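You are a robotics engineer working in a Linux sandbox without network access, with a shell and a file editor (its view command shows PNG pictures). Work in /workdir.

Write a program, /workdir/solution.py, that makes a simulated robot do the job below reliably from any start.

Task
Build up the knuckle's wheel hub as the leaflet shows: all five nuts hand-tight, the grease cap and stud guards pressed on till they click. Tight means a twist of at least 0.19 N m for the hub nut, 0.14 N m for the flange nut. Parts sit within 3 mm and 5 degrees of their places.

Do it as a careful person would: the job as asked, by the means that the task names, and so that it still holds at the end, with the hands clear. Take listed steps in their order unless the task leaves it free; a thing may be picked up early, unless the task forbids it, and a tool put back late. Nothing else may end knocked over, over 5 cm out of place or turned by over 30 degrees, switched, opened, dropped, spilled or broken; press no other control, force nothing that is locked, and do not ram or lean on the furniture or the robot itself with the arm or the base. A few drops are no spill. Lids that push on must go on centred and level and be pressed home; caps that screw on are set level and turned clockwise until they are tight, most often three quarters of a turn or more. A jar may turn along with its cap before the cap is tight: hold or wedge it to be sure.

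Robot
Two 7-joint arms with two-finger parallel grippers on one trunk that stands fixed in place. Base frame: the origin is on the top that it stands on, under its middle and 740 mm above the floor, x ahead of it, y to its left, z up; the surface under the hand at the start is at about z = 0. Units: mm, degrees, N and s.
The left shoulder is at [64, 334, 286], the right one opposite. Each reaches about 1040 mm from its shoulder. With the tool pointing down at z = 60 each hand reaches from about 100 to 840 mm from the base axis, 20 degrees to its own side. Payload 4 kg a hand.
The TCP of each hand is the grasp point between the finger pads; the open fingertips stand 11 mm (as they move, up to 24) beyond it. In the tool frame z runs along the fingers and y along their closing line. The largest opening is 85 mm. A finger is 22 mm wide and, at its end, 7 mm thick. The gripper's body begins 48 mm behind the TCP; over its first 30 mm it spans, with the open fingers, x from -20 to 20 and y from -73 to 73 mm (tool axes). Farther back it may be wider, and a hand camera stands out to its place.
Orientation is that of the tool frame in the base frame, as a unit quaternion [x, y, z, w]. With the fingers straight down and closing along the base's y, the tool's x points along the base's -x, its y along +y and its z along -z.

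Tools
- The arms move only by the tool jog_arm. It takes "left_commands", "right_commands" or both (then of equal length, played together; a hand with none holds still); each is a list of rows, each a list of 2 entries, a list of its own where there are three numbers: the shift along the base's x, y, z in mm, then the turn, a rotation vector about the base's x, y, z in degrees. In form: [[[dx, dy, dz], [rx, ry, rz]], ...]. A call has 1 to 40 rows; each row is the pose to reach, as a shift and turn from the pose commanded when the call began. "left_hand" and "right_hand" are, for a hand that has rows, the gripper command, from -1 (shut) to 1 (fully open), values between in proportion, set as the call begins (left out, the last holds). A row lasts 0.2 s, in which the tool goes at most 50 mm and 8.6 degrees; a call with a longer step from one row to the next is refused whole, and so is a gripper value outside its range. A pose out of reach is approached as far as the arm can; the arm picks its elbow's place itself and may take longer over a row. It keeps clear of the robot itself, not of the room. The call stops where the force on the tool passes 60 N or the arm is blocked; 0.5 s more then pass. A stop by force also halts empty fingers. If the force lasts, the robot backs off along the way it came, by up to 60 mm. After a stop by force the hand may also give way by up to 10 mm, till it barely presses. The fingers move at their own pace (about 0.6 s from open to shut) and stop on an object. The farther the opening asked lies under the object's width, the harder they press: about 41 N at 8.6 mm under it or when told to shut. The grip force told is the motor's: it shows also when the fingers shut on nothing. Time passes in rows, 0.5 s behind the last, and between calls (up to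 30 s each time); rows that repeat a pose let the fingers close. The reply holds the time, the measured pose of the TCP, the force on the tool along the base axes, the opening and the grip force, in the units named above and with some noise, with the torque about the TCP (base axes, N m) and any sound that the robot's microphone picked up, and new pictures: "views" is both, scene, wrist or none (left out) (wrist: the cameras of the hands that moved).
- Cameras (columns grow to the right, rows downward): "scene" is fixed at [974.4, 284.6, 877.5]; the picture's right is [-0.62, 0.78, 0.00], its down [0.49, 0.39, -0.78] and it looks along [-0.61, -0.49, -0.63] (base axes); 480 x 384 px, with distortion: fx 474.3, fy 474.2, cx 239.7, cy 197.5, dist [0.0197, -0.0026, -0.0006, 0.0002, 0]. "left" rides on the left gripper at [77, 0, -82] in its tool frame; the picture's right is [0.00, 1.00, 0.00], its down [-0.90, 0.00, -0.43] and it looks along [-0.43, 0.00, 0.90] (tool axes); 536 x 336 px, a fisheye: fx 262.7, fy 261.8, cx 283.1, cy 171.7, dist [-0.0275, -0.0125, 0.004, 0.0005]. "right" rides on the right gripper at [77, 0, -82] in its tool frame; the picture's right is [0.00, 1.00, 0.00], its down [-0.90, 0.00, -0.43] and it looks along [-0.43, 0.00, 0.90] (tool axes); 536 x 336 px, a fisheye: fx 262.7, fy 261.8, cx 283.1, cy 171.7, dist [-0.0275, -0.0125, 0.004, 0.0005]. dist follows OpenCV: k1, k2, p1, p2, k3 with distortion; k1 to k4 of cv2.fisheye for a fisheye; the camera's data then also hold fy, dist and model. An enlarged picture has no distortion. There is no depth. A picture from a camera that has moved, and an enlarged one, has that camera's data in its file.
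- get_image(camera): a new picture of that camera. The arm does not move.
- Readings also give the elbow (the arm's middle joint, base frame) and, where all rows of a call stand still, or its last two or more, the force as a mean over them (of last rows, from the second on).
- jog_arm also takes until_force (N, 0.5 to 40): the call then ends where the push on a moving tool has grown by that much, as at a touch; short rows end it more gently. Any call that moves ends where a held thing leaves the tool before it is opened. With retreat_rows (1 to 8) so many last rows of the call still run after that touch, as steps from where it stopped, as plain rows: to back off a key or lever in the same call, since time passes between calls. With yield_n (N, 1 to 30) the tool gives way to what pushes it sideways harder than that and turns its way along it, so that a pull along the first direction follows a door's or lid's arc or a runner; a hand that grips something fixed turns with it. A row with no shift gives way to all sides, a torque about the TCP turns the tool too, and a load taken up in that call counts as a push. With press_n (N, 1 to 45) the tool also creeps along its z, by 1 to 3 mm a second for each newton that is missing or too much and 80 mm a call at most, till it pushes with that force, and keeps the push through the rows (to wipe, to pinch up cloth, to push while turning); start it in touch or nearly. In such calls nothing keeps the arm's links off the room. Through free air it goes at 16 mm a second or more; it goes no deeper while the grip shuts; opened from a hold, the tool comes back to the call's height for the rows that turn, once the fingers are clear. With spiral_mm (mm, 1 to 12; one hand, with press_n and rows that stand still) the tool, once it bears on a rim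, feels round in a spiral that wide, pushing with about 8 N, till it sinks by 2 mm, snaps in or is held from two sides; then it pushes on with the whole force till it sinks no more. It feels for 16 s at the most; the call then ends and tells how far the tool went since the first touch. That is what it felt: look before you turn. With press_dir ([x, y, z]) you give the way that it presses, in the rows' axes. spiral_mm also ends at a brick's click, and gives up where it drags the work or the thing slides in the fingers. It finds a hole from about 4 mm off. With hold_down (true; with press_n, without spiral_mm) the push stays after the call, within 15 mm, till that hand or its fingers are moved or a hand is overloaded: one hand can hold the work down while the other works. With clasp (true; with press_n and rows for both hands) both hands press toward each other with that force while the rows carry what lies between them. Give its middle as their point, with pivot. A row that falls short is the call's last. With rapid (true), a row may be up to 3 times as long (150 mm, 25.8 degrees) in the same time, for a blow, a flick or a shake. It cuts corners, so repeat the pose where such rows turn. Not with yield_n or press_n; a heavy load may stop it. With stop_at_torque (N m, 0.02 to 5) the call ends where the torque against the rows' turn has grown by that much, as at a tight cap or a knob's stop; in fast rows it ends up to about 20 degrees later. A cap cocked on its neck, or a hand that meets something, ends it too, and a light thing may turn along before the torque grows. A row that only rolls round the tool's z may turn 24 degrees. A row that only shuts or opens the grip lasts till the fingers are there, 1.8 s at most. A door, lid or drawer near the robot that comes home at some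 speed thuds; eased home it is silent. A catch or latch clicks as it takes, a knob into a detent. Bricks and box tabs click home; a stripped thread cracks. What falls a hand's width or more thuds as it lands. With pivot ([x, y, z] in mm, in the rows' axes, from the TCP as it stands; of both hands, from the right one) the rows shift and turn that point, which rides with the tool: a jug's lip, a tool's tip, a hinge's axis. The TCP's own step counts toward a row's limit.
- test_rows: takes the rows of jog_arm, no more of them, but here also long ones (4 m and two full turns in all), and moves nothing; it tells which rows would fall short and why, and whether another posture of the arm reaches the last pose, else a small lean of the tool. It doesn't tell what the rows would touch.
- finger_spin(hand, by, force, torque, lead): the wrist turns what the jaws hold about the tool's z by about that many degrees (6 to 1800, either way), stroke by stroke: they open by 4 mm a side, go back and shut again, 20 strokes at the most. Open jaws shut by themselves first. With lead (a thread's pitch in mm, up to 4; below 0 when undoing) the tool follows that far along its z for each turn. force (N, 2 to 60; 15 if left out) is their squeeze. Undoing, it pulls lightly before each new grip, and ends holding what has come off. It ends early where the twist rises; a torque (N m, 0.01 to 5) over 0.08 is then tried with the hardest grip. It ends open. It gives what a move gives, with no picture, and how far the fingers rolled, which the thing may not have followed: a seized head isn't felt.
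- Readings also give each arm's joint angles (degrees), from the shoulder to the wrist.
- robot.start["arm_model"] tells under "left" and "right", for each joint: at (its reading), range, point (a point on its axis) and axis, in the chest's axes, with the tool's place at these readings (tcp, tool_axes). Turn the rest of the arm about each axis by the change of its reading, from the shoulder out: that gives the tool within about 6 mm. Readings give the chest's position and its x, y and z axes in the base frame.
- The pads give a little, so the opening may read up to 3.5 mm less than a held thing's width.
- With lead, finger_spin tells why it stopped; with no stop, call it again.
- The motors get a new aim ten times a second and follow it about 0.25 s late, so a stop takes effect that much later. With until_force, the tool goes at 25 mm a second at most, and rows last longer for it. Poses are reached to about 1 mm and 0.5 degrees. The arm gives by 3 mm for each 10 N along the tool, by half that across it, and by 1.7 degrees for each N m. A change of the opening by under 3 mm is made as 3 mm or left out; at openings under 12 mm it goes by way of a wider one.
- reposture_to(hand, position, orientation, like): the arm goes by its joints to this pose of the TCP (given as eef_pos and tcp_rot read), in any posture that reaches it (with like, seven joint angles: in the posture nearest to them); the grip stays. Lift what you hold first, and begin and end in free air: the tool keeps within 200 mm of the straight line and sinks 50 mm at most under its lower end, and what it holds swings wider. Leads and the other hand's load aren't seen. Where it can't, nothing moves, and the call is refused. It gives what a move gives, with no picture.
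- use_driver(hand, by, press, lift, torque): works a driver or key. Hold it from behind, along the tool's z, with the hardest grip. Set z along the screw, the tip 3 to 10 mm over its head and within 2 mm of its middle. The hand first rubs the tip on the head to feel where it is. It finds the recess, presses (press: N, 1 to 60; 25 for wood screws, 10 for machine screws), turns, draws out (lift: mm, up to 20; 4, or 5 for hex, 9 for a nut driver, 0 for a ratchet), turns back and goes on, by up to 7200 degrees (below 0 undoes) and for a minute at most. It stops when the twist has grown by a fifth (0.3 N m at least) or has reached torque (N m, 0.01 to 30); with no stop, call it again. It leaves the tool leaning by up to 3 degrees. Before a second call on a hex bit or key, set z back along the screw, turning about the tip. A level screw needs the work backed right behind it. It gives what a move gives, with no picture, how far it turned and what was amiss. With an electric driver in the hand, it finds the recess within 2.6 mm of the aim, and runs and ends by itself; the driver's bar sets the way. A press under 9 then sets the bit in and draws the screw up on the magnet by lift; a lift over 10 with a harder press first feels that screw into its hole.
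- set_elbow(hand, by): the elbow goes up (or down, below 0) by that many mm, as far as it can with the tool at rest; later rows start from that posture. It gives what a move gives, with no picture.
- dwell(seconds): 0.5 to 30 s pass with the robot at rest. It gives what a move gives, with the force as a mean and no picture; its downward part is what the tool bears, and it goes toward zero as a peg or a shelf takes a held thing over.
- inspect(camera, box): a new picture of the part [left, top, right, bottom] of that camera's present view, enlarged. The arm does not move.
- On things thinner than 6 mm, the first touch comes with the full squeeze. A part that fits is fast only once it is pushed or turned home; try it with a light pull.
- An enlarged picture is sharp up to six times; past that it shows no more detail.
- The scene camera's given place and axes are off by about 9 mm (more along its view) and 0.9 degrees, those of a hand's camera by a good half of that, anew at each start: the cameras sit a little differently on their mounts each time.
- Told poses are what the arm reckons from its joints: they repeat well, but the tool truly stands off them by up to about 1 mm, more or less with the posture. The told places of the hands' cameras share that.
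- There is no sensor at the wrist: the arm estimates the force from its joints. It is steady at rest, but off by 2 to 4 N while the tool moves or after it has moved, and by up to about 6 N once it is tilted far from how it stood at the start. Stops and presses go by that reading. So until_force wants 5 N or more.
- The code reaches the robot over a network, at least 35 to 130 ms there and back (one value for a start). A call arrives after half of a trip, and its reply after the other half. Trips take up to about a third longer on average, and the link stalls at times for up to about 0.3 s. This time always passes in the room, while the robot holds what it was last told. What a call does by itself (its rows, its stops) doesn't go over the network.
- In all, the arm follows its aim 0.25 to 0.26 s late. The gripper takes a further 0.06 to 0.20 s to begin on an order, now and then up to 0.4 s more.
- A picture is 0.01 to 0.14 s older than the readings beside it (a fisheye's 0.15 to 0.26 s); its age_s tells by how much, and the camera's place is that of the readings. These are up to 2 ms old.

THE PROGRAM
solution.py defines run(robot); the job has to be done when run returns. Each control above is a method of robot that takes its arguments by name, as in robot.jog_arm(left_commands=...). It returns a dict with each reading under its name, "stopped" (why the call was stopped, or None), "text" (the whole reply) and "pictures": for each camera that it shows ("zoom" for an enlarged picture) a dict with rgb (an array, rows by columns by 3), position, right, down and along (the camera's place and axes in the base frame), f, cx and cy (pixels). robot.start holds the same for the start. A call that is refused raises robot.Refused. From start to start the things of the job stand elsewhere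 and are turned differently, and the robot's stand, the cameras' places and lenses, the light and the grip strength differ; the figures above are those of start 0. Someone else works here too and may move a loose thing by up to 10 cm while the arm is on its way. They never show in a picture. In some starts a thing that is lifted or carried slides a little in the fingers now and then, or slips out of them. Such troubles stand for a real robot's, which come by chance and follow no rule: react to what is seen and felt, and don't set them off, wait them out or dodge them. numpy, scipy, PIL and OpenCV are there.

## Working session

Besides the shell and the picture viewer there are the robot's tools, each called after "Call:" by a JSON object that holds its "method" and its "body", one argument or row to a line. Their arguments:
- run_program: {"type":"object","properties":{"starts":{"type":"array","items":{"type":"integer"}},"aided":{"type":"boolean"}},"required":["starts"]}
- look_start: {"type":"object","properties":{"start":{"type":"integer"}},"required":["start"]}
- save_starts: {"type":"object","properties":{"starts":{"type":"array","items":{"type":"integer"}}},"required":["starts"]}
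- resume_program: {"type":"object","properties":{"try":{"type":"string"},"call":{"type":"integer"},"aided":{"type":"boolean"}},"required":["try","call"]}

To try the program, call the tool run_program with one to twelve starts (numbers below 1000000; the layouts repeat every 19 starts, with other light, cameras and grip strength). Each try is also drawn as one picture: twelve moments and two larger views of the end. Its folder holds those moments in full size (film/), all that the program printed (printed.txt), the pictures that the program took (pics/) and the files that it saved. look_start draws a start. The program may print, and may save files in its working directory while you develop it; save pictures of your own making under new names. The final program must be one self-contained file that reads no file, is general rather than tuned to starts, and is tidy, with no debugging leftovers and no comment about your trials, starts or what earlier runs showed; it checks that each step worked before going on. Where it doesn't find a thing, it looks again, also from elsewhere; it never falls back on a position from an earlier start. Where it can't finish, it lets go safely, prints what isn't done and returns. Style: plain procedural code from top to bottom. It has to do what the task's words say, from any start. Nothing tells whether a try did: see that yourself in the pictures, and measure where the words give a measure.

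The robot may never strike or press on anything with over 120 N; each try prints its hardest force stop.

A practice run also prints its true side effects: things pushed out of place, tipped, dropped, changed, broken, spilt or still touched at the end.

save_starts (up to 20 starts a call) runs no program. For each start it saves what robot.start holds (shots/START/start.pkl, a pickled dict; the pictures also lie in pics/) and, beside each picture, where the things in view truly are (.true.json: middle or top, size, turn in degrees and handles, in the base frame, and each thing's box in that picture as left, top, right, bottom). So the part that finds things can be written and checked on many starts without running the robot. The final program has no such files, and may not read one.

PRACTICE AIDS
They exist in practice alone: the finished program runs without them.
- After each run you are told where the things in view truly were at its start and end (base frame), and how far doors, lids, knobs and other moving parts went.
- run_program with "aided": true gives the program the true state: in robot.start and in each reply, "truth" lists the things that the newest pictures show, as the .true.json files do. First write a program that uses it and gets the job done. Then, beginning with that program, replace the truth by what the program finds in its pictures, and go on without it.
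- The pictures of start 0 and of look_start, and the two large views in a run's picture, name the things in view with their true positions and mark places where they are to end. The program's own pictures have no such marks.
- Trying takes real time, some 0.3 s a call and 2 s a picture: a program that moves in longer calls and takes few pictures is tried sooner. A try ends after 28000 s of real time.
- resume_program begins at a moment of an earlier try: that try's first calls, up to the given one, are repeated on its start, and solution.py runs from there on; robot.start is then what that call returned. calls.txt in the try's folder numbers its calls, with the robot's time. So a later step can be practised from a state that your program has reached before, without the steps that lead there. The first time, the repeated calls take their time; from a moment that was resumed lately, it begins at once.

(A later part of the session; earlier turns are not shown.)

```bash
cd /workdir; cat dev/tr.sh dev/pics.py; dev/tr.sh 028_start77 103 190 | cut -c1-260
```

```text
#!/bin/bash
# tr.sh run [from-pattern] [to-pattern]
sed -n "/${2:-.}/,/${3:-NEVER}/p" /workdir/runs/$1/trace.txt | grep -v "^ .*File\|^  *[~^]" | sed "s/the force on the tool changed by as much as was asked.*/FORCE/; s/ (right hand)//; s/'right_hand'/rh/; s/jog_ar/j/; s/  */ /g; s/\[ /[/g; s/ \]/]/g" | cut -c1-190
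exec(open('/workdir/dev/core.py').read())
run=sys.argv[1]; ims=[]; ns=list(map(int,sys.argv[2:]))
for n in ns:
    v=RV(run,n); ims.append(overlay(v,[(dict(SHAPES[k],sunk=-1),b) for k,a,b in v['fits']],1))
sheet(ims,'/tmp/s.png',min(3,len(ims)),.75 if len(ims)>2 else 1,ns)
56 j 4 t103 [169.5 130.5 400.6] F [0.4 1.1 0.] op 85.1 0 q3 -8 
57 look
 NEW guard [372.5 94.1 -0.1] tilt 0 s 1.74
 NEW guard [286.8 122.9 -0.2] tilt 0 s 1.69
 NEW sensor [193.3 176.8 -0.1] tilt 0 s 1.86
58 j 3 t106 [251.8 98.4 430.5] F [0.6 0.2 0.3] op 85.1 0 q3 -4 
59 j 3 t108 [352.5 39. 429.9] F [-0.6 0.1 0.8] op 85.1 0 q3 0 
60 j 4 t109 [409.3 110. 389.5] F [0.2 0. 0.7] op 85.1 0 q3 2 
61 look
 NEW flange nut [450.8 164.3 -0.1] tilt 0 s 1.67
 NEW guard [427.4 26.4 -0.3] tilt 0 s 1.83
 NEW hub nut [314.2 174.8 -0.6] tilt 0 s 1.83
62 j 3 t114 [352.3 37.2 430.8] F [0.6 0.4 0.6] op 85.1 0 q3 2 
63 j 4 t115 [430.9 -59.7 431.] F [0. -0.4 0.5] op 85.1 0 q3 7 
64 j 2 t116 [430.1 -60. 398.9] F [-2. -0.5 0.2] op 85.1 0 q3 7 
65 look
66 j 1 t120 [430.4 -60.3 430.6] F [-0.7 0.5 -0.4] op 85.1 0 q3 7 
67 j 7 t122 [313.9 -11.2 429.9] F [-0.1 -0.1 0.4] op 85.1 0 q3 -6 
68 j 4 t124 [300.1 -89.6 360.2] F [-0.3 0.3 0.4] op 85.1 0 q3 -5 
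69 look
=== step 0 call 69 wall 206 bush
70 j 3 t128 [313.6 -11.4 430.1] F [0.4 1.3 -0.8] op 85.1 0 q3 -4 
 PICK bush [484.8 -286.3 -0.1] yaw 0.0 axis [-0. -0.] tilt 0 slant 0 askew 0
71 repost 0 t132 [486. -286.7 429.9] F [-0.2 1.9 0.3] op 85.1 0 q3 0 
72 j 15 {rh: -0.29} t136 [484.1 -285.8 133.3] F [-0.4 0.3 -0.8] op 29.6 0 q3 0 
73 look
74 j 6 t139 [483.1 -287.9 61.1] F [0.2 0.2 0.3] op 29.6 0 q3 -3 
75 j 3 {'until_force': 14} t141 [484. -289. 41.5] F [0.5 0.5 0.2] op 29.6 0 q3 -3 
76 j 1 {rh: -1.0} t142 [484. -289. 41.5] F [0.4 0.5 0.1] op 0.0 25 q3 -3 
77 j 1 {rh: -0.29} t143 [484. -289. 41.5] F [0.5 0.4 0.2] op 30.0 0 q3 -3 
Going on after trouble with the bush: the bush is not in the fingers
78 j 21 t148 [483.6 -287.9 430.1] F [0.4 -0.4 -0.6] op 30.0 0 q3 -4 
79 j 2 t150 [506.7 -297.9 430.7] F [-0.9 -0.8 0.7] op 30.0 0 q3 -2 
80 j 3 t151 [478.9 -300.1 400.1] F [-0.4 -0.1 0.1] op 30.0 0 q3 -2 
81 look
 TRUTH guide bush [466.0, -202.0, 15.0] 147.0 180 [0.0, 30.0]
 NEW bush [466.5 -204.1 -0.1] tilt 0 s 1.71
 PICK bush [78.4 -175.7 0.1] yaw -0.0 axis [-0. 0.] tilt 0 slant 30 askew 30
82 j 2 t156 [508. -297.6 429.5] F [0.4 -0.5 0.] op 30.0 0 q3 -2 
83 repost 0 t160 [188.2 -41.2 430.4] F [0.6 -0.3 -0.2] op 30.0 0 q3 -11 
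84 j 17 {rh: -0.29} t164 [92.4 -149. 123.5] F [1.6 2.1 0.7] op 30.0 0 q3 -18 
85 look
 TRUTH guide bush [466.0, -202.0, 15.0] 147.0 180 [0.0, 30.0]
86 j 5 t168 [81.4 -169.5 63.4] F [1.3 1.1 -0.5] op 30.0 0 q3 -15 
87 j 3 {'until_force': 14} t170 [81.1 -169.8 42.9] F [2. 1.3 1.] op 30.0 0 q3 -14 
88 j 1 {rh: -1.0} t171 [81.1 -169.8 42.9] F [1.9 1.4 0.9] op 19.8 32 q3 -14 
89 j 3 t172 [80.5 -169.6 73.5] F [2. 1.8 -2.] op 19.8 32 q3 -15 
90 look
 TRUTH guide bush [466.0, -202.0, 15.0] 147.0 180 [0.0, 30.0]
 INHAND bush shift [-0.5 0.1 -0.3] turn [-0. -0.1 0.1] rel [-234.8 124. 32.1] yaw -1.5 axis [-0.1 0.4] q 0.79
91 j 11 t175 [164.8 -154. 205.2] F [0.9 1.1 -1.4] op 19.8 32 q3 -8 
92 j 7 t177 [269.2 -192.3 275.5] F [-0.8 0.2 -1.4] op 19.8 32 q3 8 
93 j 6 t179 [334.3 -214.9 286.4] F [-0.2 -0.7 -0.7] op 19.8 31 q3 18 
94 j 8 t181 [403.9 -239.8 275.9] F [0.6 -1. 0.4] op 19.8 32 q3 26 
95 look
 TRUTH guide bush [466.0, -202.0, 15.0] 147.0 180 [0.0, 30.0]
 TRUTH guide bush [404.0, -234.0, 249.0] -29.0 0 [234.0, 264.0]
 INHAND bush shift [0.1 0.1 -0.3] turn [-0. -0.2 0.1] rel [89.5 65.9 234.7] yaw -165.1 axis [0.3 -0.4] q 0.76
96 j 2 t182 [404.3 -238.9 276.6] F [0.1 -0.4 -0.4] op 19.8 32 q3 26 
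97 j 8 {'until_force': 10} t185 [404.4 -239.4 251.] F [0.9 -0.5 5.5] op 19.8 32 q3 28 
98 look
 TRUTH guide bush [466.0, -202.0, 15.0] 147.0 180 [0.0, 30.0]
 TRUTH guide bush [405.0, -234.0, 224.0] -29.0 1 [209.0, 239.0]
 INHAND bush shift [-0.1 0. -0.1] turn [-0. 0.1 0.2] rel [90.3 65.9 209.9] yaw -165.2 axis [0. 0.3] q 0.56
99 j 1 {rh: -0.34} t186 [404.4 -239.6 250.9] F [0.1 -0.2 0.] op 28.5 0 q3 28 
100 j 10 t189 [405.4 -393.4 428.2] F [-0.5 0.8 -0.7] op 28.9 0 q3 30 
101 repost 0 t193 [458.1 -237.7 429.9] F [-0.6 -0.1 0.4] op 28.9 0 q3 0 
102 j 4 t194 [405.5 -238.4 345.2] F [-0.1 0.3 0.1] op 28.9 0 q3 -1 
103 look
 TRUTH guide bush [466.0, -202.0, 15.0] 147.0 180 [0.0, 30.0]
 TRUTH guide bush [405.0, -234.0, 220.0] -32.0 0 [205.0, 235.0]
 ONSEAT bush ('[89.9 65.9 206.1] yaw 0.0 axis [0.6 -0.2]', array([1.1, 0.1, 0.6])) q 0.80
=== step 1 call 103 wall 313 bush
104 j 3 t196 [458.2 -237.6 430.4] F [-1.1 0.1 -0.9] op 28.9 0 q3 0 
 PICK bush [466.5 -204.1 -0.1] yaw 0.0 axis [0. -0.] tilt 0 slant 5 askew 5
105 j 5 t200 [466.3 -210.7 430.3] F [0.8 -0.7 -1.3] op 28.9 0 q3 -6 
106 j 6 t202 [473.6 -178. 430.2] F [0. 0.6 0.1] op 28.9 0 q3 -14 
107 j 15 {rh: -0.29} t205 [467.8 -198.3 133.7] F [0.2 -0.9 -1.1] op 28.9 0 q3 -12 
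108 look
 TRUTH guide bush [466.0, -202.0, 15.0] 147.0 180 [0.0, 30.0]
 GONE bush [466.5 -204.1 -0.1]
 NEW bush [464.9 -202. 31.8] tilt 180 s 1.66
Going on after trouble with the bush: the bush is no longer where it was
109 j 14 t209 [473.7 -176.6 430.4] F [0.9 -0.3 -1.] op 28.9 0 q3 -15 
110 repost 0 t221 [488.5 -137.6 430.4] F [-0.7 -0.4 -0.1] op 28.9 0 q3 1 
111 j 8 t223 [499.7 -132.3 163.4] F [-0.2 2. 0.8] op 28.9 0 q3 0 
112 look
 TRUTH guide bush [466.0, -202.0, 15.0] 147.0 180 [0.0, 30.0]
 GONE bush [464.9 -202. 31.8]
 NEW bush [467.6 -200.5 29.1] tilt 180 s 1.74
113 j 7 t225 [487.8 -137.6 430.7] F [-0.3 -0.3 0.1] op 28.9 0 q3 1 
114 j 7 t227 [495.1 -162.3 430.1] F [0.5 -0.2 0.4] op 28.9 0 q3 -7 
115 j 7 t229 [499.8 -185.8 430.3] F [-0.1 0.1 -0.6] op 28.9 0 q3 -14 
116 j 8 t232 [503.6 -213.8 430.3] F [-0.6 0. -0.1] op 28.9 0 q3 -26 
117 j 7 t234 [507.1 -237.7 430.8] F [0.5 -0.3 0.1] op 28.9 0 q3 -34 
118 j 8 t236 [507. -266.5 430.2] F [-0.8 -0.1 -0.8] op 28.9 0 q3 -46 
119 set_el 0 {'by': 200} t237 [507.2 -266.5 429.8] F [-0.1 0.9 -1.6] op 28.9 0 q3 -34 
120 j 8 t239 [507. -265.7 162.8] F [0.2 -0.3 0.3] op 28.9 0 q3 -30 
121 look
 TRUTH guide bush [466.0, -202.0, 15.0] 147.0 180 [0.0, 30.0]
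122 set_el 0 {'by': 200} t241 [507.3 -266. 163.4] F [0. -0.4 -0.5] op 28.9 0 q3 -22 
123 j 7 t243 [508.1 -266.2 430.2] F [-0.2 -0.3 0.7] op 28.9 0 q3 -25 
124 repost 0 t246 [509.8 -264.1 430.] F [0.4 -0.7 -0.1] op 28.9 0 q3 -2 
125 j 8 t248 [510.5 -265.4 160.5] F [-0.1 0.9 -1.] op 28.9 0 q3 -2 
126 look
 TRUTH guide bush [466.0, -202.0, 15.0] 147.0 180 [0.0, 30.0]
127 j 7 t251 [510.3 -265.5 430.6] F [0.2 -0.9 0.3] op 28.9 0 q3 -4 
128 j 7 t253 [509.4 -241.2 429.9] F [-0.1 -0.6 -1.4] op 28.9 0 q3 6 
129 j 7 t255 [506.4 -216.7 430.5] F [0.1 0.1 0.6] op 28.9 0 q3 13 
130 j 8 t258 [502.3 -189.7 430.6] F [-0.6 -0.4 -0.3] op 28.9 0 q3 21 
131 j 7 t260 [496.4 -165.3 430.6] F [-0.9 -0.3 0.7] op 28.9 0 q3 32 
132 j 8 t262 [489. -137.3 430.6] F [-0.1 -0.2 0.1] op 28.9 0 q3 41 
133 j 8 t265 [501.3 -131.5 160.2] F [0.4 1.2 0.6] op 28.9 0 q3 37 
134 look
 TRUTH guide bush [466.0, -202.0, 15.0] 147.0 180 [0.0, 30.0]
135 set_el 0 {'by': 200} t267 [501.4 -131. 160.7] F [-0.3 -0.4 -0.5] op 28.9 0 q3 10 
136 j 7 t269 [488.4 -137.7 429.6] F [0.2 0.6 -0.4] op 28.9 0 q3 12 
 PICK bush [465.5 -201.7 27.6] yaw 180.0 axis [-0. -0.] tilt 180 slant 0 askew 180
137 repost 0 t278 [465.8 -202. 430.2] F [-0.2 -0.1 -0.1] op 28.9 0 q3 -2 
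138 j 16 {rh: -0.29} t282 [465.5 -201.7 117.6] F [0.8 0.4 0.1] op 28.9 0 q3 -2 
139 look
 TRUTH guide bush [466.0, -202.0, 15.0] 147.0 180 [0.0, 30.0]
140 j 7 t285 [469. -203.3 47.3] F [-0.1 0.1 -1.] op 28.9 0 q3 -5 
141 j 3 {'until_force': 14} t287 [469.8 -202.8 27.3] F [0.8 0.8 -0.5] op 28.9 0 q3 -5 
142 j 1 {rh: -1.0} t288 [469.7 -202.9 27.2] F [0.7 0.7 -0.6] op 20.1 31 q3 -5 
143 j 3 t289 [469.3 -203. 57.7] F [0.2 0.7 -0.9] op 20.1 32 q3 -6 
144 look
 TRUTH guide bush [466.0, -202.0, 45.0] 147.0 180 [30.0, 60.0]
 INHAND bush shift [1.3 0.1 -0.4] turn [-0. -2.5 -0.1] rel [152.4 96.7 62.5] yaw -179.5 axis [-2.7 0.9] q 0.65
145 j 20 t296 [417. -508.9 117.8] F [-1.2 0. -1.4] op 20.1 32 q3 8 
146 j 12 t298 [360.6 -764.1 56.2] F [0.4 -1.1 -0.3] op 20.1 32 q3 17 
147 j 8 {'until_force': 8} t301 [359.9 -763.2 27.3] F [-0.8 -0.9 0.9] op 20.1 32 q3 16 stopped in row 8: FORCE
148 j 1 {rh: -0.34} t302 [359.9 -763.2 27.2] F [-0.6 -1.2 0.5] op 28.5 0 q3 16 
149 j 22 t307 [293.1 -737. 430.4] F [-0.5 0.6 0.1] op 28.5 0 q3 24 
150 repost 0 t316 [281.3 -745.1 430.8] F [0.8 -1.4 0.3] op 28.5 0 q3 -1 
151 j 9 t318 [324.8 -828.9 163.] F [-0.6 -0.9 -0.2] op 28.5 0 q3 -1 
152 look
 TRUTH guide bush [360.0, -760.0, 15.0] 72.0 180 [0.0, 30.0]
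153 j 8 t322 [281. -744.9 430.] F [-0.4 0.8 -0.2] op 28.5 0 q3 -2 
154 j 6 t323 [293.6 -729.7 429.6] F [0.4 0.7 -1.] op 28.5 0 q3 6 
155 j 6 t325 [306.5 -712. 430.5] F [-0.3 -0.1 -1.] op 28.5 0 q3 12 
156 j 6 t327 [316.9 -695.8 430.2] F [-0.1 -0.9 0.4] op 28.5 0 q3 19 
157 j 8 t330 [317.2 -694.5 164.4] F [0.1 -0.4 0.2] op 28.5 0 q3 17 
158 look
 TRUTH guide bush [360.0, -760.0, 15.0] 72.0 180 [0.0, 30.0]
159 j 7 t332 [316.8 -695.6 430.3] F [-0.3 0. -0.7] op 28.5 0 q3 20 
 PICK bush [360.4 -758.9 28.4] yaw 180.0 axis [0.1 0.] tilt 180 slant 5 askew 175
160 repost 0 t336 [327.5 -717. 430.3] F [0.6 0.1 -0.2] op 28.5 0 q3 2 
161 j 16 {rh: -0.29} t340 [355.9 -752.1 118.3] F [-0.3 -0.5 0.] op 28.5 0 q3 1 
162 look
 TRUTH guide bush [360.0, -760.0, 15.0] 72.0 180 [0.0, 30.0]
163 j 7 t343 [363.1 -764.1 47.8] F [1.2 -1.4 -0.5] op 28.5 0 q3 1 
164 j 3 {'until_force': 14} t344 [363.7 -763.5 26.7] F [-0.5 -0.4 -0.5] op 28.5 0 q3 1 
165 j 1 {rh: -1.0} t345 [363.7 -763.6 26.8] F [-0.4 -0.3 0.3] op 20.1 31 q3 1 
166 j 3 t347 [363.7 -763.9 57.9] F [0.1 -0.5 -0.3] op 20.1 31 q3 1 
167 look
 TRUTH guide bush [361.0, -760.0, 46.0] 72.0 179 [31.0, 61.0]
 INHAND bush shift [1. 0.2 0.3] turn [0. -1.8 -0.4] rel [45.6 -460.7 62.5] yaw -177.8 axis [-0.6 1.1] q 0.62
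168 j 4 t348 [362.7 -763.5 55.2] F [0.1 -1. -1.1] op 20.1 32 q3 2 
169 j 8 {'until_force': 8} t350 [361.7 -764.4 26.7] F [0.2 0.3 6.4] op 20.1 32 q3 2 
170 j 1 {rh: -0.34} t352 [361.6 -764.2 26.6] F [0.9 -0.6 0.8] op 27.7 0 q3 2 
171 j 22 t357 [322.6 -719.5 428.] F [1. 0.6 0.] op 27.7 0 q3 4 
172 j 6 t360 [308.9 -728.6 428.9] F [1.3 -0.5 -0.2] op 27.7 0 q3 -3 
173 j 6 t361 [294.9 -738. 429.1] F [-0.6 0.6 0.] op 27.7 0 q3 -12 
174 j 6 t363 [280.1 -745. 430.4] F [-0.5 0.3 0.5] op 27.7 0 q3 -19 
175 j 9 t366 [324.9 -829.8 162.] F [0.5 -0.1 -0.2] op 27.7 0 q3 -17 
176 look
 TRUTH guide bush [360.0, -761.0, 15.0] 69.0 180 [0.0, 30.0]
177 j 8 t368 [279.7 -745.4 430.7] F [0.4 -0.4 -0.9] op 27.7 0 q3 -19 
178 repost 0 t375 [316.9 -696.2 430.8] F [-0.5 -0.2 -0.6] op 27.7 0 q3 4 
179 j 8 t377 [316.4 -696. 162.3] F [0.3 -0.3 -0.1] op 27.7 0 q3 2 
180 look
 TRUTH guide bush [360.0, -761.0, 15.0] 69.0 180 [0.0, 30.0]
 NEW bush [360.2 -760.8 -1.7] tilt 0 s 1.72
181 j 7 t380 [315.7 -695.8 430.6] F [-0.2 -0.2 0.4] op 27.7 0 q3 2 
 PICK bush [360.2 -760.8 -1.7] yaw -0.0 axis [-0.1 -0.] tilt 0 slant 0 askew 0
182 j 1 t382 [329.4 -716.5 429.2] F [-0.4 0.1 0.5] op 27.7 0 q3 2 
183 j 15 {rh: -0.29} t385 [354.3 -753.3 133.] F [0. -0.9 -0.1] op 30.8 0 q3 2 
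184 look
 TRUTH guide bush [360.0, -761.0, 15.0] 69.0 180 [0.0, 30.0]
 GONE bush [360.2 -760.8 -1.7]
 NEW bush [359.2 -761.1 32.2] tilt 180 s 1.60
Going on after trouble with the bush: the bush is no longer where it was
185 j 14 t389 [328.2 -714.9 430.5] F [-0.3 1.3 -0.1] op 30.8 0 q3 4 
186 j 6 t391 [312.9 -726.1 429.6] F [-0.3 -0.4 -0.1] op 30.8 0 q3 -5 
187 j 6 t393 [296.1 -735.4 430.6] F [-0.7 0.6 0.9] op 30.8 0 q3 -12 
188 j 6 t395 [280.3 -745.7 430.4] F [0.6 -0.1 0.3] op 30.8 0 q3 -18 
189 j 9 t397 [324.6 -830. 163.1] F [1. 0.3 -0.1] op 30.8 0 q3 -17 
190 look
```

```bash
cd /workdir; cat /tmp/g.py /tmp/sub.py
```

```text
exec(open('/workdir/dev/core.py').read())
import collections
def load_cp(run,k=99):
    s=pickle.load(open(f'/workdir/runs/{run}/cp{k:02d}.pkl','rb')); world.update(s['world']); things[:]=s['things']; fitted[:]=s['fitted']; world['tried']=[]; world['held']=None
def from_views(run,n):
    v=[v for v in pickle.load(open(f'/workdir/runs/{run}/views.pkl','rb')) if v['n']<=n and len(v['fits'])>5][-1]
    things[:]=[dict(kind=k,pose=p,score=1.5,sharpness=0) for k,p,_ in v['fits']]
def desc(way,t):
    if way is None: return None
    h=np.linalg.inv(t['pose'])@way[0]
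    return 'slant %.0f head %.0f pads %s cant %.0f n%d lift %.0f'%(angle_between(way[0][:3,2],-Z),heading(-way[0][:3,2]),placed(h,12*Z).round(),np.degrees(np.arcsin(h[2,1])),len(way),gap(way[0],way[3])[0])
def why(t,hand,ign=()):
    world['hand']=hand; sc=surroundings(t,*ign); c=collections.Counter(); kind=t['kind']; w=GRIPS[kind][2]+10; best=[]
    for cost,g in grasps_of(t):
        if joints_for(g)[1]<4: c['joints']+=1; continue
        held=np.linalg.inv(g)@t['pose']; own=low_to_high(placed(t['pose'],SHAPES[kind]['skin']))
        if hand_room(g,w,own)<=.3: c['own']+=1; continue
        hr=hand_room(g,w,sc['points']); ar=arm_room(g,sc,None)
        if hr<1: c['hand']+=1; continue
        if ar<1: c['arm']+=1; continue
        way,tc=way_out(g,kind,held,sc,30) if c['ok']<5 else (1,0)
        pass
        c['way' if way is None else 'ok']+=1; best.append((round(float(hr),1),round(float(ar),1),round(float(cost),1),round(angle_between(g[:3,2],-Z)),round(heading(-g[:3,2])),way is not None))
    print(hand,dict(c),sorted(best,reverse=True)[:4]); world['hand']='right'
def at(P,hand='right'): readings.update({hand+'_eef_pos':P[:3,3],hand+'_tcp_rot':Rot.from_matrix(P[:3,:3]).as_quat()})
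def sub(p,pairs):
    p='/workdir/'+p
    s=open(p).read()
    for a,b in pairs:
        assert s.count(a)>=1,(p,a)
        s=s.replace(a,b)
    open(p,'w').write(s)
def between(p,a,b,new):
    p='/workdir/'+p
    s=open(p).read(); i=s.index(a); j=s.index(b,i) if b else len(s)
    open(p,'w').write(s[:i]+new+s[j:])
```

```bash
cd /workdir; dev/tr.sh 028_start78 "=== step 8" "^345 " | cut -c1-260
```

```text
=== step 8 call 275 wall 1492 flange nut
276 j 3 t1014 [339.4 -245.3 430.9] F [-0.6 0.3 -0.3] op 25.9 0 q3 -9 
 PICK flange nut [443. 20.1 -0.2] yaw 44.2 axis [0. -0.] tilt 0 slant 0 askew 0
277 repost 0 t1018 [406.6 -12.3 429.8] F [-1.4 -1.4 -2.1] op 25.9 0 q3 -1 
278 j 16 {rh: -0.32} t1022 [437.3 13.9 119.2] F [-0.7 0.3 1.3] op 29.3 0 q3 -1 
279 look
280 j 5 t1027 [442.9 19.5 45.3] F [-3.5 -0.7 -0.3] op 29.3 0 q3 -2 
281 j 2 t1028 [442.8 19.1 44.9] F [-2.8 -0.6 0.] op 29.3 0 q3 -2 
282 j 3 {'until_force': 14} t1029 [442.3 18.7 25.3] F [-2.4 -0.6 0.3] op 29.3 0 q3 -2 
283 j 1 {rh: -1.0} t1030 [442.6 18.8 25.6] F [-3.6 -0.4 0.7] op 17.3 38 q3 -2 
284 j 3 t1032 [443.3 19.1 55.7] F [-0.3 -0.8 -1.6] op 17.3 37 q3 -2 
285 look
 INHAND flange nut shift [-0.8 -0.1 -0.6] turn [-0. -0.1 -1.5] rel [127.9 219.1 29.6] yaw 48.1 axis [-0.3 -0.4] q 0.59
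286 j 22 t1035 [435. 12.3 127.5] F [-1. 2.2 -0.8] op 0.0 28 q3 -2 stopped in row 6: the held thing left the tool
Going on after trouble with the flange nut: stopped in row 6: the held thing left the tool; the commanded pose is now the measured one
287 j 23 t1040 [351.4 -243.7 430.2] F [-1.2 0.7 -0.4] op 0.0 28 q3 10 
288 j 3 t1041 [411.7 -245.2 430.] F [-2.2 -0.8 1.9] op 0.0 28 q3 12 
289 j 4 t1043 [357.8 -244.4 360.3] F [-0.3 -0.2 -0.1] op 0.0 28 q3 11 
290 look
 TRUTH flange nut [456.0, 53.0, 7.0] 11.0 180 [0.0, 13.0]
 ONSEAT flange nut None q 0.23
291 j 3 t1044 [411.1 -245.3 430.] F [-1.8 -1.5 0.6] op 0.0 28 q3 11 
292 repost 0 t1047 [353.3 37.4 430.2] F [-0.6 -1.2 -0.2] op 0.0 28 q3 -4 
293 j 4 t1048 [409.6 109.6 390.] F [-1.4 0.3 -0.4] op 0.0 28 q3 0 
294 look
 TRUTH flange nut [456.0, 53.0, 7.0] 11.0 180 [0.0, 13.0]
 NEW flange nut [455.5 53.1 12.6] tilt 180 s 1.74
295 j 3 t1054 [352.5 38.7 430.] F [-2.2 0.3 0.2] op 0.0 28 q3 -2 
296 j 5 t1056 [352.5 38.6 430.4] F [-2. 0. 1.3] op 0.0 28 q3 4 
297 j 6 t1058 [353.5 37.5 429.9] F [-1.4 0.4 0.7] op 0.0 28 q3 11 
298 j 6 t1059 [354.3 37. 429.9] F [-0.5 -1.2 -0.6] op 0.0 28 q3 18 
299 j 9 t1062 [416.1 115.6 158.7] F [-1.1 -1.2 0.5] op 0.0 28 q3 17 
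300 look
 TRUTH flange nut [456.0, 53.0, 7.0] 11.0 180 [0.0, 13.0]
301 j 8 t1067 [353.2 37. 428.5] F [-1.4 0.4 2.] op 0.0 28 q3 19 
302 repost 0 t1071 [363.6 29.3 429.6] F [-0.8 -1.2 -0.6] op 0.0 28 q3 0 
303 j 8 t1073 [381.6 49.8 157.8] F [-2.1 0.4 1.2] op 0.0 28 q3 0 
304 look
 TRUTH flange nut [456.0, 53.0, 7.0] 11.0 180 [0.0, 13.0]
305 j 7 t1076 [363. 29.8 430.5] F [-2.5 -0.9 -0.1] op 0.0 28 q3 -1 
306 repost 0 t1079 [411. -245.3 430.4] F [-1.2 0. 0.8] op 0.0 28 q3 2 
307 j 4 t1080 [356.9 -244.4 359.7] F [-1.5 -0.2 0.6] op 0.0 28 q3 1 
308 look
 TRUTH flange nut [456.0, 53.0, 7.0] 11.0 180 [0.0, 13.0]
 ONSEAT flange nut None q 0.25
 PICK flange nut [455.7 53.6 10.7] yaw 179.9 axis [0. -0.] tilt 180 slant 5 askew 175
309 j 3 t1083 [412.3 -246.3 430.1] F [-1.4 1.6 -0.5] op 0.0 28 q3 2 
310 repost 0 t1085 [392.8 2.9 429.1] F [-2. -0.3 0.7] op 0.0 28 q3 0 
311 j 16 {rh: -0.32} t1089 [444.7 42.8 119.6] F [-1.5 -1.9 0.7] op 28.8 0 q3 -1 
312 look
 TRUTH flange nut [456.0, 53.0, 7.0] 11.0 180 [0.0, 13.0]
313 j 6 t1092 [453.7 52.6 46.3] F [-0.8 -1. 1.5] op 28.8 0 q3 -2 
314 j 3 {'until_force': 14} t1093 [453.1 51.6 26.1] F [-0.5 0.2 0.4] op 28.8 0 q3 -2 
315 j 1 {rh: -1.0} t1095 [453.1 51.6 26.3] F [-0.4 0.2 0.8] op 20.9 37 q3 -2 
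316 j 3 t1096 [453.6 52.4 57.6] F [-1.2 -0.9 -1.2] op 20.9 36 q3 -2 
317 look
 TRUTH flange nut [456.0, 54.0, 37.0] 11.0 179 [31.0, 44.0]
 INHAND flange nut shift [-0.6 -0.1 -0.5] turn [-0.1 0.2 -1.5] rel [140.3 253.6 44.] yaw -171.0 axis [0.5 -0.3] q 0.52
318 j 9 t1099 [433. 15.4 56.] F [-0.8 1.1 1.7] op 20.9 37 q3 15 
319 j 8 {'until_force': 8} t1101 [433. 14.6 26.4] F [-1.2 -0.8 4.2] op 20.9 37 q3 14 
320 j 1 {rh: -0.36} t1102 [433.1 14.3 25.2] F [-1.8 -1. 2.8] op 27.6 0 q3 14 
321 j 22 t1107 [378.8 14.7 430.] F [-1.7 -0.3 -0.4] op 27.6 0 q3 14 
322 repost 0 t1110 [410.8 -245.1 430.5] F [-1.7 -0.3 1.1] op 27.6 0 q3 1 
323 j 4 t1111 [357.3 -245.4 359.8] F [0.5 -1.3 0.7] op 27.6 0 q3 0 
324 look
 ONSEAT flange nut None q 0.23
325 j 3 t1113 [411.8 -244.8 430.5] F [-0.9 -0.2 1.3] op 27.6 0 q3 1 
326 repost 0 t1119 [359.3 32.4 430.4] F [0. -0.9 2.8] op 27.6 0 q3 -1 
327 j 8 t1121 [395.6 77.5 156.4] F [0.2 -0.5 0.7] op 27.6 0 q3 0 
328 look
329 j 8 t1125 [360.5 33.3 430.3] F [-0.6 -1.1 1.3] op 27.6 0 q3 1 
330 j 4 t1127 [360.1 23.5 430.9] F [-0.2 -1.4 -2.] op 27.6 0 q3 -4 
331 j 5 t1129 [361.4 11.9 430.3] F [-2.5 -0.1 0.4] op 27.6 0 q3 -10 
332 j 8 t1131 [362.3 12.9 157.1] F [-1.8 -0.8 0.8] op 27.6 0 q3 -9 
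333 look
334 j 7 t1134 [360.7 12.3 430.7] F [-2.1 -0.6 -1.1] op 27.6 0 q3 -10 
335 repost 0 t1137 [410.9 -245.6 430.3] F [-0.6 0.3 0.2] op 27.6 0 q3 0 
336 j 4 t1138 [357.6 -244.7 359.3] F [-0.9 -1.5 0.5] op 27.6 0 q3 -1 
337 look
 ONSEAT flange nut None q 0.22
 PICK flange nut [436.2 15. 10.7] yaw 149.3 axis [0.2 0.5] tilt 179 slant 9 askew 170
338 j 3 t1141 [410.9 -244.6 430.9] F [-1.2 -0.5 -0.1] op 27.6 0 q3 -1 
339 repost 0 t1143 [397.8 -3. 430.] F [-0.5 0.1 0.1] op 27.6 0 q3 -2 
340 j 16 {rh: -0.32} t1147 [431.1 13.4 118.1] F [-1. -0.7 0.1] op 27.6 0 q3 0 
341 look
342 j 6 t1149 [437.9 18.4 47.3] F [-1.4 0.3 0.7] op 27.6 0 q3 0 
343 j 3 {'until_force': 14} t1151 [437.6 17.1 27.3] F [-2. 0.5 -0.3] op 27.6 0 q3 0 
344 j 1 {rh: -1.0} t1152 [437.6 17.1 27.6] F [-2. 0.3 0.1] op 20.9 36 q3 0 
345 j 3 t1153 [438.6 19.3 58.] F [-1.8 -0.6 -2.2] op 20.9 36 q3 0 
```

```bash
cd /workdir; dev/tr.sh 028_start88 "=== step 10" | cut -c1-230
```

```text
=== step 10 call 382 wall 2104 hub
383 j 2 t1448 [374.8 -298.6 430.4] F [-0.1 0.3 -0.5] op 65.5 0 q3 -3 
384 repost 0 t1455 [232.7 57.5 431.1] F [1.4 -0.1 0.8] op 65.5 0 q3 -2 
385 j 8 t1458 [191.7 73.5 157.1] F [0.4 -0.7 0.9] op 65.5 0 q3 -5 
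386 look
 TRUTH wheel hub [219.0, 34.0, 34.0] 108.0 59 [-25.0, 93.0]
 GONE hub [228.8 7.5 13.8]
387 j 8 t1462 [233.5 56.3 430.7] F [-0.1 0.8 0.9] op 65.5 0 q3 -2 
388 j 4 t1463 [219.1 27.8 430.9] F [1. 1.8 0.7] op 65.5 0 q3 -6 
389 j 5 t1465 [202.9 -9.2 429.2] F [0.4 0.9 1.2] op 65.5 0 q3 -9 
390 j 8 t1467 [153.6 8.3 158.8] F [-0.3 -0.4 1.7] op 65.5 0 q3 -11 
391 look
 TRUTH wheel hub [219.0, 34.0, 34.0] 108.0 59 [-25.0, 93.0]
392 j 7 t1471 [203.1 -9.5 430.] F [0.5 0.9 0.7] op 65.5 0 q3 -9 
393 repost 0 t1476 [507.6 -297.9 430.5] F [-1.1 2.4 1.4] op 65.5 0 q3 2 
394 j 3 t1477 [478.9 -299.4 399.3] F [1.1 1. 1.4] op 65.5 0 q3 2 
395 look
 TRUTH wheel hub [219.0, 34.0, 34.0] 108.0 59 [-25.0, 93.0]
396 j 2 t1480 [507.7 -297.8 430.2] F [-0.2 1.2 0.9] op 65.5 0 q3 2 
397 repost 0 t1482 [429.8 -59.7 430.5] F [0.1 -1.1 -0.3] op 65.5 0 q3 -1 
398 j 2 t1483 [430.2 -59.9 400.6] F [0.1 0.5 0.3] op 65.5 0 q3 -2 
399 look
 TRUTH wheel hub [219.0, 34.0, 34.0] 108.0 59 [-25.0, 93.0]
 NEW hub [227.8 2.6 15.1] tilt 59 s 1.42
400 j 1 t1487 [430.1 -60.3 429.3] F [1. 0.5 1.] op 65.5 0 q3 -2 
401 repost 0 t1494 [231. 52.6 430.7] F [0.6 -0.3 0.1] op 65.5 0 q3 1 
402 j 8 t1496 [190.8 68.1 159.1] F [-0.5 -0.4 1.5] op 65.5 0 q3 -2 
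403 look
 TRUTH wheel hub [219.0, 34.0, 34.0] 108.0 59 [-25.0, 93.0]
404 j 7 t1499 [230.1 52.9 430.5] F [-0.4 0.7 -0.4] op 65.5 0 q3 0 
405 j 4 t1501 [217.7 23.4 429.9] F [-0.1 0.9 -0.4] op 65.5 0 q3 -3 
406 j 5 t1502 [200.1 -13.7 431.2] F [1.3 -0.6 0.5] op 65.5 0 q3 -7 
407 j 8 t1505 [153.2 3. 158.6] F [0.5 1.1 1.4] op 65.5 0 q3 -11 
408 look
 TRUTH wheel hub [219.0, 34.0, 34.0] 108.0 59 [-25.0, 93.0]
409 j 8 t1508 [200.7 -13.9 431.3] F [0.7 0.2 -0.2] op 65.5 0 q3 -9 
 PICK hub [229.4 2.1 15.7] yaw 108.0 axis [-14.8 46.6] tilt 59 slant 44 askew 100
410 repost 0 t1519 [392.8 -180.9 430.3] F [-0.5 1.5 1.2] op 65.5 0 q3 -2 
411 j 21 {rh: 0.69} t1524 [260.8 -20.9 102.3] F [-0.5 -1. 2.2] op 72.7 0 q3 -16 
412 look
 TRUTH wheel hub [219.0, 34.0, 34.0] 108.0 59 [-25.0, 93.0]
413 j 4 t1527 [237.1 7.1 59.8] F [-0.8 -1.8 2.2] op 72.7 0 q3 -20 
414 j 6 {'until_force': 14} t1530 [224.9 22.7 37.2] F [-0.2 -0.8 0.9] op 72.7 0 q3 -23 
415 j 1 {rh: -1.0} t1532 [225. 22.7 37.3] F [0. -1. 1.5] op 35.5 34 q3 -23 
416 set_el 0 {'by': 200} t1533 [225.2 22.6 37.2] F [-0.3 -0.9 1.] op 35.5 34 q3 -4 
417 j 3 t1534 [224.6 22.3 37.2] F [-0.8 -1. -4.1] op 35.5 35 q3 -4 
418 look
 TRUTH wheel hub [219.0, 34.0, 34.0] 108.0 58 [-25.0, 93.0]
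 INHAND hub shift [-0.2 0.1 -0.2] turn [-0.1 -0.1 -0.3] rel [-85.9 301.4 15.6] yaw 107.6 axis [-15. 46.4] q 0.56
419 j 26 t1546 [363.2 -152.4 353.8] F [-1.8 -0.1 -6.2] op 35.5 34 q3 13 
420 j 7 t1548 [362.2 -197.9 353.1] F [1.5 1.4 -8.2] op 35.5 34 q3 17 
421 j 28 t1554 [350.1 -565.2 42.7] F [2.4 2.1 -6.6] op 35.5 34 q3 126 
422 j 2 {'until_force': 8} t1556 [349.5 -567. 40.3] F [0.6 1.1 -1.2] op 35.5 35 q3 126 
423 j 1 {rh: 0.65} t1557 [349.9 -566.3 40.6] F [1.1 1.2 -0.5] op 70.1 0 q3 126 
424 set_el 0 {'by': 200} t1561 [349.8 -566.7 40.6] F [1.1 1.3 -1.7] op 70.1 0 q3 170 
425 j 28 t1567 [126.6 -694.2 428.5] F [0.5 2.7 -1.] op 70.1 0 q3 148 
 PICK hub [331.7 -577.1 17.8] yaw 3.8 axis [41.6 23.8] tilt 57 slant 47 askew 10
426 repost 0 t1575 [364.5 -619.1 429.1] F [0.7 1.6 0.8] op 70.1 0 q3 2 
427 repost 0 t1578 [526.6 -389.5 430.4] F [-0.8 -1.2 0.1] op 70.1 0 q3 0 
428 j 20 {rh: 0.69} t1583 [419. -520.3 113.7] F [0.1 1.8 3.8] op 73.2 0 q3 8 
429 look
 TRUTH wheel hub [369.0, -566.0, 34.0] 21.0 59 [-24.0, 93.0]
 GONE hub [331.7 -577.1 17.8]
Going on after trouble with the hub: the hub is no longer where it was
430 j 19 t1588 [526.7 -390.2 430.] F [-0.6 0.4 -0.3] op 73.2 0 q3 0 
431 repost 0 t1591 [329.6 -560.3 430.6] F [-0.6 1.4 0.6] op 73.2 0 q3 1 
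432 j 2 t1592 [330.2 -559.7 399.5] F [0.1 -0.3 0.8] op 73.2 0 q3 1 
433 look
 TRUTH wheel hub [369.0, -566.0, 34.0] 21.0 59 [-24.0, 93.0]
 NEW hub [339.6 -579.1 15.6] tilt 59 s 1.66
 PICK hub [339.6 -579.1 15.6] yaw 20.8 axis [45.6 17.8] tilt 59 slant 49 askew 10
434 j 1 t1594 [330.4 -560.1 431.1] F [-1.1 0.7 -0.4] op 73.2 0 q3 1 
435 repost 0 t1597 [519. -429.3 430.2] F [-0.2 -0.7 1.6] op 73.2 0 q3 -1 
436 j 20 {rh: 0.69} t1602 [435.8 -537.9 108.4] F [-1. 0.3 3.4] op 73.2 0 q3 7 
437 look
 TRUTH wheel hub [369.0, -566.0, 34.0] 21.0 59 [-24.0, 93.0]
438 j 4 t1607 [405.2 -552.6 67.1] F [-1.3 1.4 3.9] op 73.2 0 q3 8 
439 j 6 {'until_force': 14} t1610 [385.5 -559.2 46.7] F [-0.8 2. 4.] op 73.2 0 q3 8 
440 j 1 {rh: -1.0} t1611 [385.8 -559.2 46.7] F [-0.6 1.9 4.3] op 64.3 35 q3 8 
441 j 3 t1612 [384.4 -559.2 46.8] F [-0.6 1.8 -2.2] op 64.1 35 q3 8 
442 look
 TRUTH wheel hub [368.0, -566.0, 34.0] 21.0 58 [-25.0, 93.0]
 INHAND hub shift [0.8 -0. 0.5] turn [0. 0.3 0.1] rel [23.9 -276.9 13.9] yaw 21.3 axis [45.4 17.6] q 0.64
443 j 17 t1618 [418.1 -468.8 238.] F [-1.4 1. -4.7] op 64.1 34 q3 4 
444 j 13 t1621 [312.1 -300.2 359.1] F [-0.2 1.1 -6.] op 64.1 35 q3 -9 
445 look
 TRUTH wheel hub [314.0, -300.0, 337.0] 0.0 0 [299.0, 376.0]
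 INHAND hub shift [-0. -0. -0.] turn [-0.1 0.1 0.] rel [-0.9 -0.2 300.2] yaw 0.3 axis [0.2 0.1] q 0.67
446 j 2 t1623 [313.3 -300.4 359.4] F [-0.1 0.9 -6.5] op 64.1 35 q3 -9 
447 j 23 {'until_force': 10} t1625 [313.4 -300. 326.5] F [-1.3 1.6 -7.2] op 64.1 35 q3 -9 stopped in row 10: FORCE
448 look
 TRUTH wheel hub [316.0, -300.0, 305.0] 0.0 0 [267.0, 343.0]
 INHAND hub shift [-0.1 0. -0.] turn [-0. -0.1 0.1] rel [0.7 -0. 267.6] yaw 0.2 axis [-0.2 0.1] q 0.66
449 j 2 {'press_n': 12, 'spiral_mm': 4, 'press_dir': [-0.0, -0.0, -1.0]} t1635 [313.1 -299.8 271.8] F [1.4 -0.1 -4.7] op 64.1 35 q3 -10 the right tool went since the first touch: [-0.5, 0.0,
450 j 1 {'until_force': 10} t1636 [313.1 -299.8 271.7] F [-1.2 -0.2 3.8] op 64.1 34 q3 -10 
451 look
 TRUTH wheel hub [315.0, -300.0, 250.0] 0.0 0 [212.0, 288.0]
 INHAND hub shift [0.1 -0.1 -0.] turn [0. 0.2 -0.] rel [0.5 -0.1 212.9] yaw -0.3 axis [-0.4 0.3] q 0.60
452 j 1 {rh: 0.65} t1638 [313.2 -299.8 271.8] F [-0.3 0.1 0.3] op 70.8 0 q3 -10 
453 j 9 t1641 [307.2 -292.9 425.6] F [-0.8 -0.3 -0.7] op 70.8 0 q3 -10 
454 j 2 t1642 [374.2 -298.5 430.2] F [-1.1 1.7 -1.] op 70.8 0 q3 -9 
455 j 4 t1643 [320.3 -298.7 366.2] F [-0.7 -0.3 1.4] op 70.8 0 q3 -9 
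456 look
 TRUTH wheel hub [315.0, -300.0, 250.0] 0.0 0 [212.0, 288.0]
 ONSEAT hub ('[1. 0.4 213.2] yaw -0.2 axis [0. -0.1]', array([1.2, 1. , 0.1])) q 0.66
=== step 11 call 456 wall 2386 washer
457 j 3 t1645 [373.8 -299.6 430.7] F [0.2 0.6 0.8] op 70.8 0 q3 -9 
 PICK washer [215.1 85.2 11.3] yaw 0.0 axis [0. -0.] tilt 0 slant 15 askew 15
458 repost 0 t1653 [216.8 23.5 429.9] F [0.2 0.5 0.3] op 70.8 0 q3 -1 
459 j 15 {rh: -0.01} t1657 [219.7 74.4 127.1] F [0.2 1.1 0.5] op 41.5 0 q3 -2 
460 look
461 j 7 t1660 [214.9 85.5 54.3] F [-0.7 0.2 0.9] op 41.5 0 q3 -4 
462 j 3 {'until_force': 14} t1661 [213.9 85.1 35.1] F [-0.3 1.5 0.9] op 41.5 0 q3 -4 
463 j 1 {rh: -1.0} t1663 [214.5 88.1 38.6] F [0.6 0.8 1.3] op 0.0 26 q3 -5 stopped in row 1: the held thing left the tool
464 j 1 {rh: -0.01} t1664 [214.4 88. 38.5] F [0.7 1.3 0.6] op 42.5 0 q3 -5 
Going on after trouble with the washer: the washer is not in the fingers
465 j 21 t1669 [240.2 74.7 429.9] F [-1.2 1. -0.5] op 42.5 0 q3 -6 
466 j 4 t1670 [245.5 87.1 429.7] F [-1.2 0.2 0.7] op 42.5 0 q3 -10 
467 j 4 t1672 [252.1 99.6 430.] F [-0.2 -0.1 0.8] op 42.5 0 q3 -15 
468 j 4 t1673 [169.2 129.8 400.3] F [1.1 0.4 0.9] op 42.5 0 q3 -19 
469 look
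 TRUTH hub washer [220.0, 64.0, 8.0] 102.0 24 [-1.0, 17.0]
 NEW washer [220.8 60.1 -0.2] tilt 0 s 1.40
470 j 3 t1680 [251.6 99.6 430.9] F [-0.6 1.2 0.2] op 42.5 0 q3 -16 
471 repost 0 t1687 [251.5 99.5 429.6] F [0.4 0.2 0.9] op 42.5 0 q3 2 
472 j 9 t1690 [183.7 124.7 144.2] F [-1.6 1.2 0.7] op 42.5 0 q3 -2 
473 look
 TRUTH hub washer [220.0, 64.0, 8.0] 102.0 24 [-1.0, 17.0]
474 j 8 t1693 [251.6 99.1 430.6] F [-0.7 1.4 -0.2] op 42.5 0 q3 0 
475 j 4 t1694 [238.5 71.7 430.3] F [0.6 0.6 0.5] op 42.5 0 q3 -5 
476 j 5 t1696 [222.6 36. 430.6] F [0.3 0. 0.8] op 42.5 0 q3 -10 
477 j 9 t1699 [146.3 60.9 145.2] F [-0.3 0.6 0.6] op 42.5 0 q3 -14 
478 look
 TRUTH hub washer [220.0, 64.0, 8.0] 102.0 24 [-1.0, 17.0]
479 j 8 t1702 [222.5 35.9 429.4] F [-0.9 0.6 -0.3] op 42.5 0 q3 -11 
Going on after trouble with the washer: there is no way to grasp the washer
480 j 5 t1734 [235.8 65.7 429.9] F [-0.8 0.6 0.5] op 42.5 0 q3 -16 
481 j 7 t1736 [251.3 98.7 429.7] F [-1.2 0.1 0.3] op 42.5 0 q3 -24 
482 j 4 t1738 [170.6 129.7 401.1] F [0.3 1.7 0.6] op 42.5 0 q3 -27 
483 look
 TRUTH hub washer [220.0, 64.0, 8.0] 102.0 24 [-1.0, 17.0]
 NEW washer [220.7 60.4 -0.] tilt 0 s 1.31
484 j 3 t1745 [250.2 99.8 429.6] F [-0.7 1.1 0.8] op 42.5 0 q3 -23 
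485 repost 0 t1752 [250.8 99.5 430.1] F [0.4 -0.7 -0.4] op 42.5 0 q3 3 
486 j 9 t1755 [184.9 126. 145.] F [-1.4 0.5 0.4] op 42.5 0 q3 -3 
487 look
 TRUTH hub washer [220.0, 64.0, 8.0] 102.0 24 [-1.0, 17.0]
488 j 8 t1758 [251. 100.2 429.4] F [-1. 1. 0.7] op 42.5 0 q3 1 
489 j 4 t1761 [237.9 70.1 429.8] F [0. 0.8 -0.8] op 42.5 0 q3 -4 
490 j 5 t1762 [223.1 36. 430.1] F [1.1 0.9 1.] op 42.5 0 q3 -9 
491 j 9 t1765 [145.8 60.9 145.1] F [-1.3 0.8 1.3] op 42.5 0 q3 -13 
492 look
 TRUTH hub washer [220.0, 64.0, 8.0] 102.0 24 [-1.0, 17.0]
493 j 8 t1768 [223.1 36.1 430.2] F [-0.9 1. -0.2] op 42.5 0 q3 -10 
Going on after trouble with the washer: there is no way to grasp the washer
494 j 5 t1798 [236.3 65.6 430.2] F [-1. 1.2 -1.] op 42.5 0 q3 -15 
495 j 7 t1800 [250.8 99.7 430.1] F [-1. 0.8 1.2] op 42.5 0 q3 -22 
496 j 4 t1801 [169.5 129.4 399.7] F [0. 0.6 0.5] op 42.5 0 q3 -26 
497 look
 TRUTH hub washer [220.0, 64.0, 8.0] 102.0 24 [-1.0, 17.0]
 NEW washer [220.5 60.1 -0.1] tilt 0 s 1.33
498 j 3 t1807 [251.7 99.9 430.4] F [-0.8 1.1 -0.4] op 42.5 0 q3 -22 
499 repost 0 t1814 [251.1 99. 429.4] F [-1.6 0.9 0.9] op 42.5 0 q3 1 
500 j 9 t1817 [183.8 125.4 145.8] F [-1. 0.7 0.6] op 42.5 0 q3 -2 
501 look
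 TRUTH hub washer [220.0, 64.0, 8.0] 102.0 24 [-1.0, 17.0]
502 j 8 t1819 [251.3 99.6 430.4] F [-0.3 0.6 -0.8] op 42.5 0 q3 2 
503 j 4 t1821 [238.6 71.3 429.1] F [-0.2 1.3 0.8] op 42.5 0 q3 -3 
504 j 5 t1822 [223. 35.5 430.3] F [0.6 2. 1.3] op 42.5 0 q3 -8 
505 j 9 t1825 [145.2 61.1 144.4] F [0.1 0. 0.6] op 42.5 0 q3 -13 
506 look
 TRUTH hub washer [220.0, 64.0, 8.0] 102.0 24 [-1.0, 17.0]
507 j 8 t1827 [223.1 35. 431.2] F [-0.6 0.1 0.2] op 42.5 0 q3 -10 
Going on after trouble with the washer: there is no way to grasp the washer
508 j 5 t1857 [235.6 65.4 430.1] F [-2. -0.1 -0.2] op 42.5 0 q3 -15 
509 j 7 t1859 [251.6 98.7 430.4] F [-1.3 -0.5 -0.2] op 42.5 0 q3 -22 
510 j 4 t1860 [169.4 130.5 400.] F [-1. -0.2 1.6] op 42.5 0 q3 -26 
511 look
 TRUTH hub washer [220.0, 64.0, 8.0] 102.0 24 [-1.0, 17.0]
 NEW washer [220.5 60.6 -0.1] tilt 0 s 1.37
512 j 3 t1866 [251.9 98.4 430.4] F [-1.1 1.2 0.2] op 42.5 0 q3 -22 
513 repost 0 t1873 [251.3 99. 430.1] F [-0.5 0.7 0.3] op 42.5 0 q3 1 
514 j 9 t1876 [183.8 125.4 143.9] F [-0.5 0. 1.5] op 42.5 0 q3 -2 
515 look
 TRUTH hub washer [220.0, 64.0, 8.0] 102.0 24 [-1.0, 17.0]
516 j 8 t1878 [251. 99.1 431.] F [-0.2 0.3 -0.9] op 42.5 0 q3 2 
517 j 4 t1881 [238.4 72.6 430.4] F [0.2 1.4 1.2] op 42.5 0 q3 -3 
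518 j 5 t1882 [223. 36.3 429.5] F [-0.8 1.7 0.1] op 42.5 0 q3 -8 
519 j 9 t1886 [145.6 61.4 145.2] F [0.3 0.7 0.6] op 42.5 0 q3 -12 
520 look
 TRUTH hub washer [220.0, 64.0, 8.0] 102.0 24 [-1.0, 17.0]
521 j 8 t1888 [223.6 35.9 430.5] F [0.6 0.5 -0.3] op 42.5 0 q3 -10 
Going on after trouble with the washer: there is no way to grasp the washer
Traceback (most recent call last):
RuntimeError: the washer could not be fitted

^^
 raise RuntimeError(f'the {kind} could not be fitted')
RuntimeError: the washer could not be fitted

failed in step washer 1888.2
=== step 99 call 521 wall 2729 
```

```bash
cd /workdir; export OMP_NUM_THREADS=1 OPENBLAS_NUM_THREADS=1; python3 dev/pics.py 028_start88 460 473 478; grep -h "PICK washer" runs/028*/trace.txt runs/026*/trace.txt
```

```text
   PICK washer [215.6  85.8  12.3] yaw -0.0 axis [-0.  0.] tilt 0 slant 0 askew 0
   PICK washer [215.7  88.4  12.2] yaw -0.0 axis [ 0. -0.] tilt 0 slant 0 askew 0
   PICK washer [213.6 136.8  11.8] yaw -0.0 axis [-0. -0.] tilt 0 slant 0 askew 0
   PICK washer [215.5  85.5  12.4] yaw -0.0 axis [-0. -0.] tilt 0 slant 0 askew 0
   PICK washer [215.1  85.2  11.6] yaw 0.0 axis [-0.  0.] tilt 0 slant 0 askew 0
   PICK washer [215.1  85.2  11.3] yaw 0.0 axis [ 0. -0.] tilt 0 slant 15 askew 15
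   PICK washer [214.9  85.2  12.1] yaw -0.0 axis [0. 0.] tilt 0 slant 0 askew 0
   PICK washer [215.   86.6  12. ] yaw -0.0 axis [-0. -0.] tilt 0 slant 0 askew 0
   PICK washer [215.4  84.3  12.3] yaw 0.0 axis [0. 0.] tilt 0 slant 0 askew 0
   PICK washer [215.6  86.6  12. ] yaw -0.0 axis [-0. -0.] tilt 0 slant 0 askew 0
   PICK washer [213.3 134.1  11.7] yaw 0.0 axis [-0.  0.] tilt 0 slant 0 askew 0
   PICK washer [214.9  86.   13.4] yaw 0.0 axis [0. 0.] tilt 0 slant 0 askew 0
   PICK washer [216.2  83.7  11.8] yaw -0.0 axis [-0. -0.] tilt 0 slant 0 askew 0
   PICK washer [215.4  84.   11.8] yaw -0.0 axis [-0.  0.] tilt 0 slant 0 askew 0
   PICK washer [216.3  84.   11.7] yaw 0.0 axis [0. 0.] tilt 0 slant 0 askew 0
   PICK washer [215.4  83.7  11.5] yaw 0.0 axis [-0.  0.] tilt 0 slant 0 askew 0
   PICK washer [214.9 135.8  11.7] yaw -0.0 axis [ 0. -0.] tilt 0 slant 0 askew 0
   PICK washer [214.9  85.1  11.7] yaw -0.0 axis [ 0. -0.] tilt 0 slant 0 askew 0
   PICK washer [215.3  86.6  11. ] yaw -0.0 axis [0. 0.] tilt 0 slant 0 askew 0
   PICK washer [ 315.3 -300.1  281.5] yaw -0.1 axis [-0. -0.] tilt 0 slant 0 askew 0
   PICK washer [214.7  88.2  11.5] yaw -0.0 axis [-0.  0.] tilt 0 slant 0 askew 0
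```

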